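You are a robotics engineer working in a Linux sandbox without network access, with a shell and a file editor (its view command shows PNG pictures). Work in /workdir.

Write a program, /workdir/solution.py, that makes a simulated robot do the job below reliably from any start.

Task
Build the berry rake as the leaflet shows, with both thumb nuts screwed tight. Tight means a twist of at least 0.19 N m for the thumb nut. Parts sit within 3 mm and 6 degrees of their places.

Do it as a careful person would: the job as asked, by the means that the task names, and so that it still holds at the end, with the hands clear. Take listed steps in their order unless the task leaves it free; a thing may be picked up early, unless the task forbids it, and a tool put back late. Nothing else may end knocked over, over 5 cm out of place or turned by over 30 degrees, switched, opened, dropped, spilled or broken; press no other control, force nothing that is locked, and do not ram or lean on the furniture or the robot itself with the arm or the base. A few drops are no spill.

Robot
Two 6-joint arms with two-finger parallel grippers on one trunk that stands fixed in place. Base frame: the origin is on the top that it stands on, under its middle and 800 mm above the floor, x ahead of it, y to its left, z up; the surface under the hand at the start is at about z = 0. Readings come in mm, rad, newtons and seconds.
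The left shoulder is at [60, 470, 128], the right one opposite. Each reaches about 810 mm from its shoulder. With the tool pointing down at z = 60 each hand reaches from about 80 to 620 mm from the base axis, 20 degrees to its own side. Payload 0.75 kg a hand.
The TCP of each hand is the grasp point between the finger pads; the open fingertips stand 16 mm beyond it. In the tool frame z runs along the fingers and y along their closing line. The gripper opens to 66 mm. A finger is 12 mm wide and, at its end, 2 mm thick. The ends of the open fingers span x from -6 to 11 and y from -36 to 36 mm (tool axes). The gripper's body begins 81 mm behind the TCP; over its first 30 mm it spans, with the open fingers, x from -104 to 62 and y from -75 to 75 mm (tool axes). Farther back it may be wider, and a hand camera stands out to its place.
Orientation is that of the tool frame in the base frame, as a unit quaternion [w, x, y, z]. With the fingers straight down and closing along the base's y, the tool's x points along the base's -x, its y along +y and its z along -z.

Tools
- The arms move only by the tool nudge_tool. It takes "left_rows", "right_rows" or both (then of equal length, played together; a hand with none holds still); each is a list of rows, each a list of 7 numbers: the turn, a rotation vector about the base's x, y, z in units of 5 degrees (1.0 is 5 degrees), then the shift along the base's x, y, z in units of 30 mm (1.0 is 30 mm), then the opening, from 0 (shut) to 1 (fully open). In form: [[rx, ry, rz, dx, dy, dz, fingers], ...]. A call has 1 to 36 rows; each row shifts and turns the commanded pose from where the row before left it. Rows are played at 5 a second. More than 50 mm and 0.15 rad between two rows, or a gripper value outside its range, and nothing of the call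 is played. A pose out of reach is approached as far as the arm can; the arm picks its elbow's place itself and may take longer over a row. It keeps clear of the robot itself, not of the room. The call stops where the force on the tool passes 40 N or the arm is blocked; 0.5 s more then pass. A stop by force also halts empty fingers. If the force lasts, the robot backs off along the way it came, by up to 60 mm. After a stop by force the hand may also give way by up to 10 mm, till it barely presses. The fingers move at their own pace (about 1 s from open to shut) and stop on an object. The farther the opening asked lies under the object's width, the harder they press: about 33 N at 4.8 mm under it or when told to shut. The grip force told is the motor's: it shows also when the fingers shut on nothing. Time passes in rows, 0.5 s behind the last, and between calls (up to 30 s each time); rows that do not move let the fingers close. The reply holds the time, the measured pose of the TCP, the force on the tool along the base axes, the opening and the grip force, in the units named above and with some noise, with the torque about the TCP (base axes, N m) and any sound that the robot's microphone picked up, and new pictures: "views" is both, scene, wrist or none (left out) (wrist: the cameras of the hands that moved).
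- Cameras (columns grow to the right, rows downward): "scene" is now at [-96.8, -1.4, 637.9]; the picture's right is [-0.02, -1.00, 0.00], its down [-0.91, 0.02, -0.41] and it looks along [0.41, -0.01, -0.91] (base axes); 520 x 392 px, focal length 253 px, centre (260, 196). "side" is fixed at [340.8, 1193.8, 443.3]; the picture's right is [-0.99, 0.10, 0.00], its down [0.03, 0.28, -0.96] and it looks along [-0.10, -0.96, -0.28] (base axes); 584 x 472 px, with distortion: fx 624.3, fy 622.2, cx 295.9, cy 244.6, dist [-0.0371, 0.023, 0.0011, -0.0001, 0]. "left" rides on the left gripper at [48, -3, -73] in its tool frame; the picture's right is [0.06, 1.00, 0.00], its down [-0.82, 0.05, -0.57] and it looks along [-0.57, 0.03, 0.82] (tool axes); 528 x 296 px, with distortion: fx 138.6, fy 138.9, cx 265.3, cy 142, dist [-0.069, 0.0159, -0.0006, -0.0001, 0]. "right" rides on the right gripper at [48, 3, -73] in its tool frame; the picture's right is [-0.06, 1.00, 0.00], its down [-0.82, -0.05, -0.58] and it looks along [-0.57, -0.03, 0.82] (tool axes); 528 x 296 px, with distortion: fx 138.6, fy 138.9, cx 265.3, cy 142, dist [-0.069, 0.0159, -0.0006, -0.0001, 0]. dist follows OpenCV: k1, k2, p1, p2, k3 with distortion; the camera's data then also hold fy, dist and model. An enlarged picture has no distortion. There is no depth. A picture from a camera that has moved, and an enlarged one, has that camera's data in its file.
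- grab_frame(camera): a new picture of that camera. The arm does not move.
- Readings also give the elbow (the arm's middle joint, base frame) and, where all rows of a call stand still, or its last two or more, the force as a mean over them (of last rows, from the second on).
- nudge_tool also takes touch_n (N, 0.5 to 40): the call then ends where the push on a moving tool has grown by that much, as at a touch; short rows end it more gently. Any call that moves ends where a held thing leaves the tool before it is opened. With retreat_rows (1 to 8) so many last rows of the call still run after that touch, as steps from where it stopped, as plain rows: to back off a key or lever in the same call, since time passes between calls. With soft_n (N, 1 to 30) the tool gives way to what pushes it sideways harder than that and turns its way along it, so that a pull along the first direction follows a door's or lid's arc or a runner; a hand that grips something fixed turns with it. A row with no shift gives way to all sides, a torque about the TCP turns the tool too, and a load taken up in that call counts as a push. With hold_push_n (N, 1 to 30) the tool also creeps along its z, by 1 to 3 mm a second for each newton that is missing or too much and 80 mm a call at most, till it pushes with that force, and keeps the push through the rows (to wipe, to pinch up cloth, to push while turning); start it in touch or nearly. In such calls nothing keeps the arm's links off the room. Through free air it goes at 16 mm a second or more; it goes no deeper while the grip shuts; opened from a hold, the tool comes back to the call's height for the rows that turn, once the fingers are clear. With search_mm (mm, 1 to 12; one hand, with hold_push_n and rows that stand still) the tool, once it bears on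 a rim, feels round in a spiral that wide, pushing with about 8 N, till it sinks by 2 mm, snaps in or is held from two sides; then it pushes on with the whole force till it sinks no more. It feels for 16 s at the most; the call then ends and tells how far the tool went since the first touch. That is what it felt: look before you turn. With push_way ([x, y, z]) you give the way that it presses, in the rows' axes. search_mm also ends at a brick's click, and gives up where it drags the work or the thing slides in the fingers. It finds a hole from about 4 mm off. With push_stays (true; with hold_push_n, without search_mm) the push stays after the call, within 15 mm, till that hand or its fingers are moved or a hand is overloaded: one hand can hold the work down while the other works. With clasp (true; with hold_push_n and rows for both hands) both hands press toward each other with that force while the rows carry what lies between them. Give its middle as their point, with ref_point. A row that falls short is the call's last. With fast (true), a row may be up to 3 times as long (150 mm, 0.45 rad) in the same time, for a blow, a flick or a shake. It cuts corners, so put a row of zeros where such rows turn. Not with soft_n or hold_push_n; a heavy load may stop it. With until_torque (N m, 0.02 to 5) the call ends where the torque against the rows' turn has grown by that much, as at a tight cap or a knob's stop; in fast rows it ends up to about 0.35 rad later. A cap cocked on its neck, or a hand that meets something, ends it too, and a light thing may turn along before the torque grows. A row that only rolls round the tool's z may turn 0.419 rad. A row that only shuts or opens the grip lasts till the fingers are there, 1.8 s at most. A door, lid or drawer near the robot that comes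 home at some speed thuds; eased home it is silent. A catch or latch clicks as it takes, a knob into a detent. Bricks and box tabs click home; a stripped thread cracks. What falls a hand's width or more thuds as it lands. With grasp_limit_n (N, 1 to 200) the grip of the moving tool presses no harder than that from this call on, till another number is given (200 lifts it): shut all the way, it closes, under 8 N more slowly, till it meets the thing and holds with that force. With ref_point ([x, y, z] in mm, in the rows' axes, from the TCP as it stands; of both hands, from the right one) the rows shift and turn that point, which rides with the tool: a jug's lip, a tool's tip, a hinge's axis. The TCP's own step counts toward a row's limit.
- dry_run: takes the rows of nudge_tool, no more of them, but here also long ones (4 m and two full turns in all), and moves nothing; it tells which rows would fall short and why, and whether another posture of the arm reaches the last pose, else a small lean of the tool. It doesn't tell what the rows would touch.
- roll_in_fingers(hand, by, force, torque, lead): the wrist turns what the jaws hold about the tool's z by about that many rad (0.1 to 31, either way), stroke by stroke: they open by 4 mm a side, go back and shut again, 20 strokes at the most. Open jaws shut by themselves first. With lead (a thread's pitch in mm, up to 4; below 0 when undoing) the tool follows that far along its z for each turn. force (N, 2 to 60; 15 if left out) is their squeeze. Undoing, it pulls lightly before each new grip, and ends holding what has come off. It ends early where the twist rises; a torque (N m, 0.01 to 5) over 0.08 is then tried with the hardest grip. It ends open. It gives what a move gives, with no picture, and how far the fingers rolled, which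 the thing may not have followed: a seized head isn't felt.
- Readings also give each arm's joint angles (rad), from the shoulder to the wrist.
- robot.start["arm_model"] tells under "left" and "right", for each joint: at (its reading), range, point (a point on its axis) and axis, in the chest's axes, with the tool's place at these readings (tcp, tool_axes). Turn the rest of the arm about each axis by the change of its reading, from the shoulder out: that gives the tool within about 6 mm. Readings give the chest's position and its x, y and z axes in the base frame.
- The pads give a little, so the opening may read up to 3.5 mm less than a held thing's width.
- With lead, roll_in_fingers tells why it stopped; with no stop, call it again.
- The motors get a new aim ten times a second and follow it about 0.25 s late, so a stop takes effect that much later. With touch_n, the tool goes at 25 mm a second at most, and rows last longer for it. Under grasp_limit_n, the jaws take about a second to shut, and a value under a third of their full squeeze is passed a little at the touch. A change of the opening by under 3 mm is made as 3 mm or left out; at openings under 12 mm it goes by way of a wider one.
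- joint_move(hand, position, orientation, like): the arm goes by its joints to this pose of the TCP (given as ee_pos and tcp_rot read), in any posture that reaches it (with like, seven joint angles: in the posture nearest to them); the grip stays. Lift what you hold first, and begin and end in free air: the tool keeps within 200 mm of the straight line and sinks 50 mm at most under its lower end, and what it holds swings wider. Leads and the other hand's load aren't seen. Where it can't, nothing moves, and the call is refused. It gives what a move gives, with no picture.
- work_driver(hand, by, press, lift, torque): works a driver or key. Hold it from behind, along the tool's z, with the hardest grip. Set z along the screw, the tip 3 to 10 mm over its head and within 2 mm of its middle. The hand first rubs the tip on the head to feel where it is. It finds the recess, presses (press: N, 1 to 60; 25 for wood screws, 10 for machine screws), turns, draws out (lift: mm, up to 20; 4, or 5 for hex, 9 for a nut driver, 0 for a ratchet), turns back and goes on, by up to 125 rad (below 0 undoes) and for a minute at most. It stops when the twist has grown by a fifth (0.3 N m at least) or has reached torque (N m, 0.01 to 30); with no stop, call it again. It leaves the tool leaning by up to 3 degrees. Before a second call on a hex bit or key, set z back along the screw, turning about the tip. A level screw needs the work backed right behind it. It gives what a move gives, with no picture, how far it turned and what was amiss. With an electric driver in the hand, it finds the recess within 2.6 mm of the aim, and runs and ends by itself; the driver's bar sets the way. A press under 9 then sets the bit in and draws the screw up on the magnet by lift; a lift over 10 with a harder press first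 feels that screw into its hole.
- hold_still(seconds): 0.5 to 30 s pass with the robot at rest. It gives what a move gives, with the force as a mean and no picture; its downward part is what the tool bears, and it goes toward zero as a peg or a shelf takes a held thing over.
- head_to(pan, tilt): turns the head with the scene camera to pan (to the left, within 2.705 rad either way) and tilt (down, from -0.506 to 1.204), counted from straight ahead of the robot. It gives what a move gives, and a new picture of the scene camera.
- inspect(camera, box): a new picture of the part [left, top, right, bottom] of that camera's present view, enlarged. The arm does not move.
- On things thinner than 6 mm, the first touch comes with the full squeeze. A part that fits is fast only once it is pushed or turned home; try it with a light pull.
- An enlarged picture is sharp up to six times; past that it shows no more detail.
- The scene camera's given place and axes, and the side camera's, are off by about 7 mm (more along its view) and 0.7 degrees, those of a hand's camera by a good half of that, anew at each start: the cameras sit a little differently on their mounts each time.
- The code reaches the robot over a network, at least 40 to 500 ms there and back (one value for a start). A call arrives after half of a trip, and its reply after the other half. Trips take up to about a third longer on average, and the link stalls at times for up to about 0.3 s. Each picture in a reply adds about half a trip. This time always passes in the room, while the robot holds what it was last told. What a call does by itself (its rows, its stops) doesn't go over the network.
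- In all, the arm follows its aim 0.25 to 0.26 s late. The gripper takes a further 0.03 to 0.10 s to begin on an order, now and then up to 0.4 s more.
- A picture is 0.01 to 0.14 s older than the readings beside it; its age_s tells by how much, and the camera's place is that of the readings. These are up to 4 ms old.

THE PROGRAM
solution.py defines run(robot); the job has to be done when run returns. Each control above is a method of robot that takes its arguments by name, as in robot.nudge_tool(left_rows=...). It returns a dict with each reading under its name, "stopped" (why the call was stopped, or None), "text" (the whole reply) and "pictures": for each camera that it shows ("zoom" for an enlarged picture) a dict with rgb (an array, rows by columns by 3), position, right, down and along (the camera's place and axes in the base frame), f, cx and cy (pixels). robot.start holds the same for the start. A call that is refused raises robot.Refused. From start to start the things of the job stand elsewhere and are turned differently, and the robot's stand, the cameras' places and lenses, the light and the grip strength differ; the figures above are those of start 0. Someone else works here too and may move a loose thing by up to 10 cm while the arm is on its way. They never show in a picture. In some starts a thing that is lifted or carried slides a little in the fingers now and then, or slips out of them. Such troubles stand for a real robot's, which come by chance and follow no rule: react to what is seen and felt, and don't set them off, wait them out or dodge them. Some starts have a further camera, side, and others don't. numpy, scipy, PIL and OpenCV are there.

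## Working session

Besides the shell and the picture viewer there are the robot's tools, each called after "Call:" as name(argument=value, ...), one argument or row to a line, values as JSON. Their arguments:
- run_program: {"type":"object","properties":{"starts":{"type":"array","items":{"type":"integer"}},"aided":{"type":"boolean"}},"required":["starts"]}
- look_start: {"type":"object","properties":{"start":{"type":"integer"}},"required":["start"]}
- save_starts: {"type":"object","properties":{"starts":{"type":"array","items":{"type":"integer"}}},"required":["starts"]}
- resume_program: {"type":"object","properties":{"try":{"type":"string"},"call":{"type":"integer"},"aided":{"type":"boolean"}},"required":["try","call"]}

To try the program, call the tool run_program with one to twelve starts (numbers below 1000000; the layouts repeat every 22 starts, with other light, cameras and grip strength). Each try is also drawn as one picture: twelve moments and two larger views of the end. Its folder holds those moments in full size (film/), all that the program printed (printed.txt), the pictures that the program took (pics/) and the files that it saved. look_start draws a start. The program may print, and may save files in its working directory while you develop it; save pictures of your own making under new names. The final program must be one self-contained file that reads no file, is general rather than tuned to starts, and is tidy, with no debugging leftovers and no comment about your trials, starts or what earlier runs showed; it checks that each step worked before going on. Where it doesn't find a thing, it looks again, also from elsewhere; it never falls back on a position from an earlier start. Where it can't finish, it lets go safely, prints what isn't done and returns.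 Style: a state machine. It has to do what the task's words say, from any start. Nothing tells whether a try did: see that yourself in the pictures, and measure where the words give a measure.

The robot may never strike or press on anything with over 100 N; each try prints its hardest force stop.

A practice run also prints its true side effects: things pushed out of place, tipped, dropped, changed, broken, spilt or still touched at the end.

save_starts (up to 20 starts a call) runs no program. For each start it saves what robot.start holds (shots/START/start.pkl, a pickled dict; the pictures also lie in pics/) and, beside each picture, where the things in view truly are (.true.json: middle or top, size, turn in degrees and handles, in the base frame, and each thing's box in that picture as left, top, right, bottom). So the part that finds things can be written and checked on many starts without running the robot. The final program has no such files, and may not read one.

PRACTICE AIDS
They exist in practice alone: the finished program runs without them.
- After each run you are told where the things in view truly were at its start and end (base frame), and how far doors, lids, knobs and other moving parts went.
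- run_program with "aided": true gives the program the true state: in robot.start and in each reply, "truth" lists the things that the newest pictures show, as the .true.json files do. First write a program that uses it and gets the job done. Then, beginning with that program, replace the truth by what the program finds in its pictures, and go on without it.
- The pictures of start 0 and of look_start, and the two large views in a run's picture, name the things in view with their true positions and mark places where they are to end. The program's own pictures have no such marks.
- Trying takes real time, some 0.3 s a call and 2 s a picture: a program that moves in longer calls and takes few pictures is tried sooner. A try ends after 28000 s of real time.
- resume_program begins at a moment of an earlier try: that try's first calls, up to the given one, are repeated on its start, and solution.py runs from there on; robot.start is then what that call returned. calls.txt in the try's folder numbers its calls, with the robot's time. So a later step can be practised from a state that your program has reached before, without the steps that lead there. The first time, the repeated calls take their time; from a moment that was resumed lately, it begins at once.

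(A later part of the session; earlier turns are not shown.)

```bash
cd /workdir && ls && wc -l src/*.py dev/hooks.py && cat build.sh && cat tools/sm.sh
```

```text
build.sh
dev
pics
runs
shots
solution.py
src
start0
tools
   197 src/10_geom.py
   277 src/20_vision.py
   123 src/25_parts.py
   133 src/30_kinds.py
   319 src/40_arm.py
   153 src/50_head.py
   156 src/60_plan.py
   423 src/70_hand.py
   280 src/80_job.py
   149 dev/hooks.py
  2210 total
#!/bin/bash
# usage: build.sh [extra dev files]
cd /workdir; cat src/*.py "$@" > solution.py; python3 -c "import ast;ast.parse(open('solution.py').read())"
#!/bin/bash
# sm.sh run : one summary per start
for d in /workdir/runs/$1*; do echo "## $(basename $d) $(tail -1 $d/calls.txt | cut -d' ' -f1-3) $(grep -o 'force [1-9][0-9]' $d/log.txt | head -1)"
grep "== PICK\|PRINT\|== FINISH" $d/log.txt | sed 's/^\[\([0-9]*\) [0-9]*\] /\1 /; s/== PICK \(.*\) \(right\|left\) cost \([0-9.]*\) lean \([0-9]*\).*/\1:\2\/\3\/\4/; s/^[0-9]* PRINT the .* sits \(.*\) mm and \(.*\) degrees.*/(\1,\2)/; s/PRINT the \(.*\) nut is tight, \(.*\) mm.*/TIGHT\2/; s/PRINT /!!/; s/:right/:R/; s/:left/:L/; s/\/0.0\/0$//; s/first //; s/second //' | tr '\n' ' '; echo; done
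```

```bash
cd /workdir && cat src/80_job.py
```

```text
# ---------------------------------------------------------------- the job

Step = namedtuple('Step', 'name parts seat')
SIDES, NUTS = ('near side', 'far side'), ('first nut', 'second nut')
STEPS = (Step('comb', ('comb',), COMB_SEAT),
         Step('right side', SIDES, SIDE_SEATS['right']), Step('left side', SIDES, SIDE_SEATS['left']),
         Step('gate', ('gate',), GATE_SEAT), Step('top board', ('top',), TOP_SEAT), Step('handle', ('handle',), HANDLE_SEAT),
         Step('right nut', NUTS, NUT_SEATS['right']), Step('left nut', NUTS, NUT_SEATS['left']))


class State(Enum):
    SURVEY = auto()
    CALIBRATE = auto()
    CHOOSE = auto()
    LOCATE = auto()
    SCOUT = auto()
    PLAN = auto()
    PICK = auto()
    SET_DOWN = auto()
    FIT = auto()
    VERIFY = auto()
    SCREW = auto()
    RETIGHTEN = auto()
    RECOVER = auto()
    REGRIP = auto()
    GIVE_UP = auto()
    FINISH = auto()
    END = auto()


class Job:
    """The state machine; each state is the method of its name and returns the next state."""
    PATIENCE = 8
    # Places to look down from, in the board's frame: x, y and the tool's yaw.
    LOOKOUTS = {'right': ((-110, -20, 0), (30, -130, 90), (30, 130, -90), (-110, -260, 0), (40, -260, 0), (110, 0, 180)),
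                'left': ((-110, 180, 0), (40, 200, 0), (-110, 400, 0), (40, 400, 0))}

    def __init__(self, robot):
        self.link, self.world = Link(robot), World()
        self.head = Head(self.link, self.world)
        self.hands = {name: Hand(Arm(self.link, name), self.world) for name in ('right', 'left')}
        self.number = self.transfer = None
        self.setbacks, self.failed, self.scouted = 0, [], False

    def run(self, state=State.SURVEY):
        while state is not State.END:
            try:
                state = getattr(self, state.name.lower())()
            except (Setback, self.link.robot.Refused) as trouble:
                print('%s: %s' % (state.name.lower(), trouble))
                self.setbacks += 1
                if state in (State.PICK, State.SET_DOWN, State.FIT, State.VERIFY):
                    self.failed.append(self.transfer)
                state = State.RECOVER if self.setbacks <= self.PATIENCE else State.GIVE_UP

    # ---- what is known

    @property
    def step(self):
        return STEPS[self.number]

    @property
    def hand(self):
        return self.hands[self.transfer.arm.name]

    def planner(self):
        return Planner(self.world, [hand.arm for hand in self.hands.values()], self.failed)

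    def fitted(self, step):
        """The part that sits at this step's seat, if any."""
        for name in step.parts:
            part = self.world.parts[name]
            if part.seat is not None and np.allclose(part.seat[:3, 3], step.seat[:3, 3], atol=1):
                return part
        return None

    def done(self, step):
        part = self.fitted(step)
        return part is not None and (part.tight or part.shape is not NUT)

    def candidates(self):
        """The parts that may serve for the present step."""
        taken = [self.fitted(step) for step in STEPS[:self.number]]
        return [self.world.parts[name] for name in self.step.parts if self.world.parts[name] not in taken]

    def park(self, but=None):
        for hand in self.hands.values():
            if hand is not but:
                hand.park()

    def hand_at(self, nut):
        """Brings the nearest hand that reaches a nut on its stud over it."""
        able = [hand for hand in self.hands.values() if hand.nut_grip(nut.seat, THREAD_LENGTH) is not None]
        if not able:
            raise Setback('no hand reaches the %s' % nut.name)
        hand = min(able, key=lambda hand: np.linalg.norm(hand.arm.tool[:3, 3] - nut.middle()))
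        self.park(but=hand)
        hand.go_over_nut(nut)
        return hand

    # ---- the states

    def survey(self):
        self.park()
        self.head.find_board()
        for name in ('comb',) + NUTS:
            self.world.parts[name].T = self.head.search(self.world.parts[name])
        return State.CALIBRATE

    def calibrate(self):
        for hand in reversed(self.hands.values()):
            if not hand.calibrated:
                hand.calibrate()
                hand.park()
        return State.CHOOSE

    def choose(self):
        number = next((n for n, step in enumerate(STEPS) if not self.done(step)), len(STEPS))
        if number != self.number:
            self.number, self.setbacks, self.failed = number, 0, []
        if number == len(STEPS):
            return State.RETIGHTEN
        return State.LOCATE if self.fitted(self.step) is None else State.SCREW

    def locate(self):
        """Makes sure of where the parts for this step lie, and of the loose ones that could be in their way."""
        self.park()
        self.scouted = False
        wanted = self.candidates()
        loose = [self.world.parts[name] for name in NUTS if self.number < 3]
        missing = []
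        for part in wanted + loose:
            if part.seat is None and (part.T is None or self.head.confirm(part, part.T, spread(2, 2, 2, 2)) is None):
                part.T = None
                missing.append(part)
        for part in missing:
            part.T = self.head.search(part)
        return State.SCOUT if all(part.T is None for part in wanted) or self.setbacks in (3, 5, 7) else State.PLAN

    def scout(self):
        """Looks for the parts with a hand's camera: where the head saw them, and then all over the board."""
        self.scouted = True
        for part in self.candidates():
            if part.seat is None:
                part.T = next((T for T in self.sightings(part) if T is not None), part.T)
        if all(part.T is None for part in self.candidates()):
            raise Setback('no %s is to be seen' % self.step.name)
        return State.PLAN

    def sightings(self, part):
        """What each hand in turn sees of the part."""
        rounds = [(self.hands[name], [(*apply(self.world.board, (x, y, 0))[:2], yaw) for x, y, yaw in places])
                  for name, places in self.LOOKOUTS.items()]
        if part.T is not None:
            x, y, _ = part.middle()
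            hand = self.hands['left' if y > 0 else 'right']
            rounds.insert(0, (hand, [(x, y, yaw * -hand.arm.side) for yaw in (0, 90, -60)]))
        for hand, places in rounds:
            self.park(but=hand)
            yield hand.scout(part, places)

    def plan(self):
        world, planner = self.world, self.planner()
        wanted = [part for part in self.candidates() if part.T is not None]
        blocking = [part for part in world.parts.values() if self.number < 3
                    and part.loose() and part.shape is NUT and world.in_the_way(part, part.T)]
        self.transfer = blocking and planner.aside(blocking[0]) or planner.step(wanted, self.step.seat)
        if self.transfer is not None:
            return State.PICK
        if self.scouted:
            raise Setback('no grip serves for the %s' % self.step.name)
        return State.SCOUT

    def pick(self):
        self.park(but=self.hand)
        if not self.hand.approach(self.transfer):
            return State.PLAN
        self.hand.pick(self.transfer)
        return State.SET_DOWN if self.transfer.seat is None else State.FIT

    def set_down(self):
        self.hand.set_down(self.transfer.goal)
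        return State.CHOOSE

    def fit(self):
        (self.hand.slot_in if self.transfer.part.shape is SIDE else self.hand.fit_on)(self.transfer.seat)
        self.hand.let_go()
        return State.VERIFY

    def verify(self):
        part, seat = self.transfer.part, self.transfer.seat
        off = self.hand.check_seated(part, shifted(seat, z=part.kind.proud))
        distance, turn = np.linalg.norm(off[3:]), np.degrees(np.linalg.norm(off[:3]))
        print('the %s sits %.1f mm and %.1f degrees off its place' % (part.name, distance, turn))
        if distance > 2.5 or turn > (8 if part.shape is NUT else 4):
            raise Setback('the %s is not home' % part.name)
        part.seat = seat
        return State.CHOOSE

    def screw(self):
        nut = self.fitted(self.step)
        hand = self.hand_at(nut)
        hand.run_down(nut)
        hand.tighten(nut, 2)
        hand.let_go()
        off = hand.check_seated(nut, nut.seat)
        print('the %s is tight, %.1f mm over its place' % (self.step.name, off[5]))
        if off[5] > 1.5:
            raise Setback('the %s has stuck short of the handle' % self.step.name)
        nut.tight = True
        return State.CHOOSE

    def retighten(self):
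        """Tries the first nut again, now that the second one presses on the handle too."""
        nut = self.fitted(STEPS[-2])
        hand = self.hand_at(nut)
        hand.tighten(nut, 1)
        hand.let_go()
        return State.FINISH

    def recover(self):
        """Gets the hands clear, finds the rake again and goes on with what is still held."""
        if self.number is None:
            return State.SURVEY
        for hand in self.hands.values():
            if not hand.parked():
                hand.draw_back()
        self.park()
        self.head.find_rake()
        if self.transfer is None or self.hand.arm.held is None:
            return State.CHOOSE
        self.hand.sight_held()
        if sum(plan is self.transfer for plan in self.failed) % 2 == 0 or not self.hand.can_set(self.transfer.goal, 20):
            return State.REGRIP
        return State.SET_DOWN if self.transfer.seat is None else State.FIT

    def regrip(self):
        """Puts down a part that lies badly in the fingers; one that can't stand by itself is set right on the board."""
        hand = self.hand
        stands = hand.arm.held.shape not in (SIDE, GATE)
        place = self.planner().way_down(hand.arm, hand.present_pinch() if stands else hand.pinch)
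        if place is None:
            raise Setback('no place serves to put the %s down' % hand.arm.held.name)
        if stands:
            hand.set_down(place)
            return State.CHOOSE
        hand.square_up(place)
        return State.FIT

    def give_up(self):
        """Lays down what is held and gets the hands clear, as far as that can be done."""
        for hand in self.hands.values():
            for action in (hand.draw_back, lambda: self.lay_down(hand), hand.park):
                try:
                    if hand.calibrated and (hand.arm.held is not None or not hand.parked()):
                        action()
                except (Setback, self.link.robot.Refused) as trouble:
                    print('give_up: %s' % trouble)
        print('not done: ' + (', '.join(step.name for step in STEPS if not self.done(step)) or 'the last check'))
        return State.END

    def lay_down(self, hand):
        if hand.arm.held is not None:
            place = self.planner().way_down(hand.arm, hand.present_pinch())
            if place is not None:
                hand.travel(hand.above(place @ inv(hand.arm.in_hand), 25, 12))
            hand.sink(hand.lowest(hand.arm.tool) + BOARD_TOP, 4.0)
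            hand.ease()
            hand.let_go()

    def finish(self):
        self.park()
        print('the rake is built and both nuts are tight')
        return State.END


def run(robot):
    Job(robot).run()
```

```bash
cd /workdir && cat src/70_hand.py
```

```text
# ---------------------------------------------------------------- what a hand does

class Hand:
    """The skills of one arm."""
    # Views of the board for calibration, in the board's frame: x, y, z, yaw, lean.
    LOOKS = {'right': ((0, -20, 150, 0, 0), (32, -40, 150, 90, 0), (40, -230, 130, 90, 0), (0, -130, 140, 180, 0),
                       (-50, -40, 140, 0, 25), (30, -30, 140, -70, 0), (-40, 150, 120, 40, 20)),
             'left': ((0, 240, 140, 0, 0), (40, 150, 140, -90, 0), (30, 330, 120, -90, 0), (-20, 60, 150, -50, 20),
                      (20, 220, 130, 70, 0), (0, 40, 150, 0, 0))}
    ON_NUT, ROUND_NUT = 24.7, 31.0

    def __init__(self, arm, world):
        self.arm, self.world, self.pinch = arm, world, None
        self.calibrated, self.pressed, self.drag = False, 0.0, 3.0
        self.rest = grasp(200, 470 * arm.side, 290, 0)

    # ---- going about

    def travel(self, goal):
        for leg in route(self.world, self.arm, goal):
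            if np.abs(leg[-1] - self.arm.q).max() > 0.012:
                self.arm.drive(leg)
                self.check_hold()

    def above(self, T, height, least=0.0):
        """T raised by that height, or as much of it as the arm reaches."""
        for up in np.linspace(height, least, 6):
            if self.arm.solve(shifted(T, z=up)) is not None:
                return shifted(T, z=up)
        raise Setback('out of reach')

    def parked(self):
        return np.linalg.norm(self.arm.tool[:3, 3] - self.rest[:3, 3]) < 40

    def park(self):
        arm = self.arm
        if self.parked():
            return
        if self.world.board is not None:
            return self.travel(self.rest)
        arm.move(within_reach(arm, shifted(arm.tool, z=self.rest[2, 3] - arm.tool[2, 3])), 30)
        arm.move(self.rest, 35)

    def go_and_look(self, tool):
        """Goes to about this pose, higher if something stands there, and takes a wide picture; None if it can't."""
        arm = self.arm
        for up in (0, 35, 70):
            goal = within_reach(arm, shifted(tool, z=up))
            if goal is not None and self.world.clearance(arm.cloud(goal)) > 25:
                self.travel(goal)
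                arm.send([], rest=1)
                return arm.view()
        return None

    def calibrate(self):
        """Learns the arm's and its camera's errors from several views of the board."""
        arm, world = self.arm, self.world
        group = [(shape, T) for shape, T in world.standing() if shape not in (COMB, NUT)]
        fingers_seen, good = arm.sight_fingers(), 0
        for look in self.LOOKS[arm.name]:
            view = self.go_and_look(world.board @ grasp(*look))
            if view is None:
                continue
            pivot = arm.tool[:3, 3]
            fit = Fitter([view], group, np.eye(4), arm.doubt(), arm.finger_masks(), pivot).search(100 if good < 2 else 20)
            if fit.good(0.42, 120):
                arm.learn(arm.q, inv(fit.T) @ view.place, pivot, fit.evidence)
                good += 1
            fingers_seen = fingers_seen or arm.sight_fingers()
        self.calibrated = good >= 3 and fingers_seen
        if not self.calibrated:
            raise Setback('the %s arm could not be calibrated' % arm.name)

    # ---- looking

    def view_of(self, shape, T, margin=12.0):
        grown = shape.corners + margin * np.sign(shape.corners - shape.middle)
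        return self.arm.view(self.ahead(apply(T, grown)))

    def ahead(self, points):
        """The points, those behind the camera drawn forward."""
        camera = self.arm.tool @ self.arm.mount()
        local = apply(inv(camera), points)
        local[:, 2] = np.maximum(local[:, 2], 30)
        return apply(camera, local)

    def scout(self, part, places):
        """Looks for a part from over these places in turn, given as x, y and the tool's yaw; returns its pose or None."""
        arm = self.arm
        for x, y, yaw in places:
            view = self.go_and_look(grasp(x, y, 120, yaw))
            T = view and search(self.world, part, [view], lambda points: arm.view(self.ahead(points)), arm.finger_masks())
            if T is not None:
                return T
        return None

    def sight_part(self, part, sigma):
        """Refits a part that should lie about where it was last seen; False if it doesn't show there."""
        view = self.view_of(part.shape, part.T, 10 + 1.5 * sigma[3])
        hiding = self.arm.finger_masks() + self.world.standing(part)
        fit = Fitter([view], part.shape, part.T, sigma, hiding, part.middle()).search()
        seen = borne_out(view, part, fit, self.arm.finger_masks())
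        if seen:
            part.T = fit.T
        return seen

    def sight_held(self, more=()):
        """Measures how the part lies in the fingers: about as it did, or else slid or turned between the pads."""
        arm, part = self.arm, self.arm.held
        views = [self.view_of(part.shape, arm.tool @ arm.in_hand, 9), *more]
        sway = 2.0 if part.shape in (GATE, HANDLE, NUT) else 0.5
        pivot = apply(arm.tool, (TIP_X, 0, TIP_Z - 4))
        hiding = arm.finger_masks() + [(shape, self.world.body @ seat) for shape, seat in self.world.rake(part)]

        def fitted(guess, turn, slide, tries, keep):
            sigma = np.r_[np.radians([sway, turn, 1.0]), slide, 0.5, slide]
            return Fitter(views, part.shape, guess, sigma, hiding, pivot, arm.tool).search(tries, keep)

        fit = fitted(arm.tool @ arm.in_hand, 3.0, 2.0, 40, 6)
        for _ in range(2):
            slid = fitted(fit.T, 13.0, 5.0, 200, 10)
            if slid.match < fit.match + 0.04:
                break
            fit = fitted(slid.T, 3.0, 2.0, 20, 3)
        if not borne_out(views[0], part, fit, self.arm.finger_masks()):
            raise Setback('the %s does not show in the fingers' % part.name)
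        arm.in_hand = inv(arm.tool) @ fit.T

    def sight_rake(self, more=(), without=None):
        """Measures where the rake stands: roughly by all of it, then finely by its body."""
        arm, world = self.arm, self.world
        views = [self.view_of(BODY, world.body, 5), *more]
        hiding = arm.finger_masks() + ([(arm.held.shape, arm.tool @ arm.in_hand)] if arm.held else [])
        if without is not None:
            hiding.append((without.shape, without.T))
        pivot, rake = apply(world.body, (0, 0, 40)), world.rake(without)

        def fitted(guess, yaw, lateral, tries):
            return Fitter(views, rake, levelled(guess, BOARD_TOP), spread(0.4, yaw, lateral, 0.7), hiding, pivot).search(tries)

        fit = fitted(world.body, 1.5, 3, 30)
        if not fit.good(0.5, 60):
            fit = max(fit, fitted(fitted(world.body, 5, 9, 150).T, 1.5, 3, 10), key=lambda f: f.match)
        if not fit.good(0.38, 60):
            raise Setback('the rake does not show where it stood')
        hiding += [(shape, fit.T @ seat) for shape, seat in rake[1:]]
        world.move_body(Fitter(views, BODY, levelled(fit.T, BOARD_TOP), spread(0.15, 0.4, 0.6, 0.25), hiding, pivot).refine(fit.T).T)

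    # ---- holding

    def holds(self):
        return self.arm.opening > self.pinch.width - 5

    def present_pinch(self):
        return self.pinch._replace(tool=inv(self.arm.in_hand))

    def can_set(self, T, lift):
        """Whether the held part, as it now lies in the fingers, can be lowered to T from that height."""
        return effort(self.world, self.arm, self.arm.held, T, self.present_pinch(), lift) is not None

    def check_hold(self):
        if self.arm.held is not None and not self.holds():
            raise Setback('the %s has left the fingers' % self.arm.held.name)

    def sink(self, depth, firmness=8.0, step=3.0):
        """Lowers the tool by that depth, or till it is borne with so many newtons beyond the joints' drag."""
        arm = self.arm
        start, short, free = arm.tool, 0.0, None
        while start[2, 3] - arm.tool[2, 3] < depth - 0.6:
            gone = start[2, 3] - arm.tool[2, 3]
            down = min(step, depth - gone + 0.3)
            arm.move(shifted(start, z=-gone - down))
            went = start[2, 3] - arm.tool[2, 3] - gone
            if went > 0.6 * down:
                short, free = 0.0, arm.lag() if arm.force[2] < self.drag + 2.5 else free
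                self.drag += 0.25 * np.clip(arm.force[2] - self.drag, -2, 1)
            else:
                short += down - went
            self.pressed = short if free is None else max(0.0, arm.lag() - free)
            if short > 10 or (short > 2.5 and arm.force[2] > self.drag + firmness):
                break

    def ease(self):
        """Takes back the push that the last sinking built up."""
        if self.pressed > 1:
            self.arm.send([self.arm.aim, shifted(self.arm.aim, z=self.pressed + 1)])
            self.arm.slack *= 0.5
        self.pressed = 0.0

    def approach(self, plan):
        """Goes over the part and looks; returns whether the planned pinch still serves."""
        arm, part, pinch = self.arm, plan.part, plan.pinch
        part.T, arm.order = plan.start, min(pinch.width + 14, arm.FULL_OPENING)
        self.travel(self.above(part.T @ pinch.tool, 45, 25))
        if not self.sight_part(part, spread(4, 4, 6, 7)):
            raise Setback('the %s is not where it was' % part.name)
        if effort(self.world, arm, part, part.T, pinch, 22) is None:
            return False
        arm.settle(shifted(part.T @ pinch.tool, z=22), (2, 2, 3))
        self.sight_part(part, spread(1.5, 1.5, 1.5, 1.5))
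        return True

    def pick(self, plan):
        arm, part, pinch = self.arm, plan.part, plan.pinch
        tool = part.T @ pinch.tool
        if self.world.clearance(arm.cloud(tool), part) < 5:
            arm.grip(pinch.width + 8)
        arm.settle(shifted(tool, z=13), (1, 1, 2))
        arm.settle(tool, (1, 1, 0.8), tries=8)
        if arm.tool[2, 3] > tool[2, 3] + 1.5:
            self.sink(arm.tool[2, 3] - tool[2, 3], 4.0)
            self.ease()
        if np.abs(twist_between(arm.tool, tool, apply(tool, (TIP_X, 0, TIP_Z)))[3:]).max() > 3.0:
            raise Setback('the fingers did not get round the %s' % part.name)
        arm.grip(0)
        if abs(arm.opening - pinch.width + 1.5) > 3.5:
            raise Setback('the fingers shut to %.1f mm on the %s' % (arm.opening, part.name))
        in_hand = inv(arm.tool) @ part.T
        in_hand[1, 3] -= apply(in_hand, apply(pinch.tool, (TIP_X, 0, TIP_Z - 4)))[1]
        arm.held, arm.in_hand, self.pinch = part, in_hand, pinch
        part.T, part.seat = None, None
        arm.move(self.above(arm.tool, 28, 20), 5.0)
        self.check_hold()
        self.sight_held()

    def let_go(self):
        """Opens the fingers a little and draws them up and away."""
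        arm = self.arm
        if arm.held is not None:
            arm.held.T, arm.held = arm.tool @ arm.in_hand, None
        if arm.order < arm.opening - 3:
            arm.grip(max(arm.opening + 9, 20))
        arm.move(self.above(arm.tool, 30, 15), 6.0)

    def draw_back(self):
        """After a setback: goes up with what it still holds, or else with open fingers."""
        arm = self.arm
        self.ease()
        if arm.held is not None and not self.holds():
            arm.held = None
        if arm.held is None:
            return self.let_go()
        arm.move(self.above(arm.tool, 30, 5), 5.0)

    def lowest(self, tool):
        """How far the held part's lowest corner is over the board with the tool at this pose."""
        return apply(tool @ self.arm.in_hand, self.arm.held.shape.cloud)[:, 2].min() - BOARD_TOP

    def set_down(self, place):
        """Sets the held part down at a free place on the board."""
        arm = self.arm
        self.travel(self.above(place @ inv(arm.in_hand), 25, 12))
        self.sight_held()
        arm.settle(shifted(place, z=6) @ inv(arm.in_hand), (3, 3, 1.5), tries=4)
        self.sink(self.lowest(arm.tool) + 1.5, 4.0)
        self.ease()
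        self.let_go()

    def square_up(self, place):
        """Presses the held part's lower edge on the board, so that it turns back between the pads."""
        tool = place @ self.pinch.tool
        self.travel(self.above(tool, 12 - self.lowest(tool), 5 - self.lowest(tool)))
        self.sink(self.arm.tool[2, 3] - tool[2, 3] + 3, 14.0)
        self.ease()
        self.arm.move(self.above(self.arm.tool, 25, 10), 5.0)
        self.sight_held()

    # ---- fitting

    def holding_at(self, place):
        """The tool's pose that has the held part at this pose in the body's frame."""
        return self.world.body @ place @ inv(self.arm.in_hand)

    def held_points(self, points):
        """Where points of the held part are, in the body's frame."""
        return apply(inv(self.world.body) @ self.arm.tool @ self.arm.in_hand, points)

    def heights_over(self, seat):
        return self.held_points(self.arm.held.kind.marks)[:, 2] - seat[2, 3]

    def sight_both(self):
        close = [self.arm.view()]
        self.sight_held(more=close)
        self.sight_rake(close)

    def line_up(self, place, within, marks=None):
        marks = self.arm.held.kind.marks if marks is None else marks
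        return self.arm.settle(self.holding_at(place), within, apply(self.arm.in_hand, marks), 16)

    def hover(self, place):
        """Brings the held part just over a place in the rake and measures both anew."""
        part = self.arm.held
        peek = part.kind.peek
        self.travel(self.above(self.holding_at(shifted(place, x=-peek)), 14 if peek else 26, 6))
        self.sight_both()
        if not self.can_set(self.world.body @ place, 6):
            raise Setback('the %s cannot be put in as it lies in the fingers' % part.name)
        self.arm.move(self.above(self.holding_at(place), 14, 6), 10.0)
        self.line_up(shifted(place, z=4), (1.5, 1.5, 1.5))
        (self.sight_held if peek else self.sight_both)()

    def fit_on(self, seat):
        """Lowers the held part over its pegs or studs, or into its notches; where it catches part way, it is eased past."""
        kind, height = self.arm.held.kind, np.inf
        for dx, dy in ((0, 0), (0, 0), (1, 0), (-1, 0), (0, 1), (0, -1), (0, 0)):
            threaded = height < kind.entry - 4
            if not threaded:
                self.hover(shifted(seat, z=kind.entry))
            self.line_up(shifted(seat, dx, dy, (height if threaded else kind.entry) + 2), (kind.play, kind.play, 1.0))
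            self.sink(self.heights_over(seat).mean() - kind.proud + 1.5, 12.0 if threaded else 7.0)
            self.ease()
            self.check_hold()
            self.sight_held()
            height = self.heights_over(seat).mean()
            if height < kind.proud + 1.6:
                return
            if height >= kind.entry - 4:
                self.arm.move(shifted(self.arm.tool, z=kind.entry + 8 - self.heights_over(seat).min()), 4.0)
        raise Setback('the %s does not go on' % self.arm.held.name)

    def slot_in(self, seat):
        """Dips the tongue's front corner into the slot, slides it to the slot's end and lets the rest down."""
        arm, front = self.arm, SIDE_TONGUE[0]

        def dipped(pitch, back, depth, aside=0.0):
            return seat @ pose(front[0] + back, aside, SLOT_DEPTH - depth) @ pose(ry=-pitch) @ pose(-front[0])

        self.hover(dipped(5, 4, 0))
        for aside in (0, 0, 0.6, -0.6, 0, 1.1, -1.1, 0, 0.6, -0.6):
            self.line_up(dipped(5, 4, -1.5, aside), (1.5, 0.35, 0.9), [front, (15, 0, 0)])
            self.sink(self.heights_over(seat)[0] - SLOT_DEPTH + 4.5)
            self.ease()
            self.check_hold()
            if self.heights_over(seat)[0] < SLOT_DEPTH - 2.5:
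                for pitch, back, depth in ((5, 1.5, 4.5), (5, -1, 4.5), (3.5, -1.5, 4.5), (2, -2, 4.5), (0, -2, 5)):
                    arm.move(self.holding_at(dipped(pitch, back, depth, aside)))
                self.sink(self.heights_over(seat).mean() + 0.3)
                self.ease()
                self.sight_held()
                if self.heights_over(seat).max() < 3.5:
                    return
            arm.move(shifted(arm.tool, z=SLOT_DEPTH + 4 - self.heights_over(seat).min()), 4.0)
            self.sight_both()
        raise Setback('the %s does not go in' % arm.held.name)

    def check_seated(self, part, seat):
        """Looks at a part just fitted; returns the twist by which it is off its seat."""
        part.T = self.world.body @ seat
        view = self.view_of(part.shape, part.T)
        self.sight_rake([view], part)
        hiding = self.arm.finger_masks() + self.world.standing(part)
        fit = Fitter([view], part.shape, self.world.body @ seat, spread(2, 1.5, 1.5, 3), hiding, part.middle()).search()
        if not borne_out(view, part, fit, self.arm.finger_masks()):
            raise Setback('the %s does not show in its seat' % part.name)
        part.T = fit.T
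        return twist_between(self.world.body @ seat, fit.T, part.middle())

    # ---- screwing

    def nut_grip(self, seat, height):
        """The tool's pose in the middle of a stroke, round a nut that far over its seat; None if out of reach."""
        for yaw in (-90 * self.arm.side, 90 * self.arm.side):
            middle = self.world.body @ pose(*seat[:3, 3], rz=yaw) @ pose(z=8 + 0.8 * height + TIP_Z, ry=180)
            if all(self.arm.solve(shifted(middle, z=up) @ pose(rz=end)) is not None for up, end in ((0, 32), (22, -32))):
                return middle
        return None

    def close_in(self, nut):
        """Looks at a nut on its stud and brings the open fingers round it; returns its height over the seat."""
        arm, seat = self.arm, nut.seat
        off = self.check_seated(nut, seat)
        if np.hypot(*off[3:5]) > 2.5 or not -2 < off[5] < THREAD_LENGTH + 2.5:
            raise Setback('the %s is not on its stud' % nut.name)
        height = float(np.clip(off[5], 0, THREAD_LENGTH))
        tool = shifted(self.nut_grip(seat, height), *off[3:5])
        arm.roll_freely(np.degrees(turn_vector(inv(arm.tool) @ tool)[2]))
        if arm.tool[2, 3] > tool[2, 3] + 10:
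            arm.settle(shifted(tool, z=14), (1, 1, 2), [(0, 0, TIP_Z)])
        arm.settle(tool, (1.5, 1.5, 1.3), [(0, 0, TIP_Z)], 5)
        return height

    def stroke(self, seat, start, sweep, pace, torque, press=0.0):
        """Turns the nut clockwise once, from start on, in degrees off the stroke's middle; True where the torque ends it."""
        arm = self.arm
        arm.roll_freely(np.degrees(turn_vector(inv(arm.tool) @ self.nut_grip(seat, 0))[2]) + start)
        if abs(arm.grip(0) - self.ON_NUT) > 1.6:
            raise Setback('the fingers shut to %.1f mm on the nut' % arm.opening)
        if press:
            self.sink(4, press, 1.5)
        stopped = arm.roll(sweep, pace, until_torque=torque)
        if stopped:
            self.pressed = 0.0
        self.ease()
        arm.grip(self.ROUND_NUT)
        if stopped and 'torque' not in stopped:
            raise Setback('the wrist was stopped: %s' % stopped)
        return bool(stopped)

    def go_over_nut(self, nut):
        self.arm.order = self.ROUND_NUT
        self.travel(self.above(self.nut_grip(nut.seat, THREAD_LENGTH), 30, 18))

    def run_down(self, nut):
        """Screws the nut down till it bears, looking after each turn; the loose rake doesn't yet turn with it."""
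        for _ in range(int(THREAD_LENGTH / THREAD_PITCH) + 5):
            low = self.close_in(nut) < 1.5 * THREAD_PITCH
            if any(self.stroke(nut.seat, -30, 60, 7.6 if low else 15.1, 0.08 if low else 0.12) for _ in range(6)) and low:
                return
        raise Setback('the %s does not come to bear' % nut.name)

    def tighten(self, nut, stops):
        """Presses the rake onto the board and turns the nut till the full torque has ended so many strokes.

        The pads slip on the corners of the nut's rim, so the strokes are short and start at differing angles.
        """
        for count in range(16):
            self.close_in(nut)
            stops -= self.stroke(nut.seat, -25 + 10 * (count % 3), 30, 3.0, TIGHT + 0.02, 6.0)
            if not stops:
                return
        raise Setback('the %s does not come tight' % nut.name)
```

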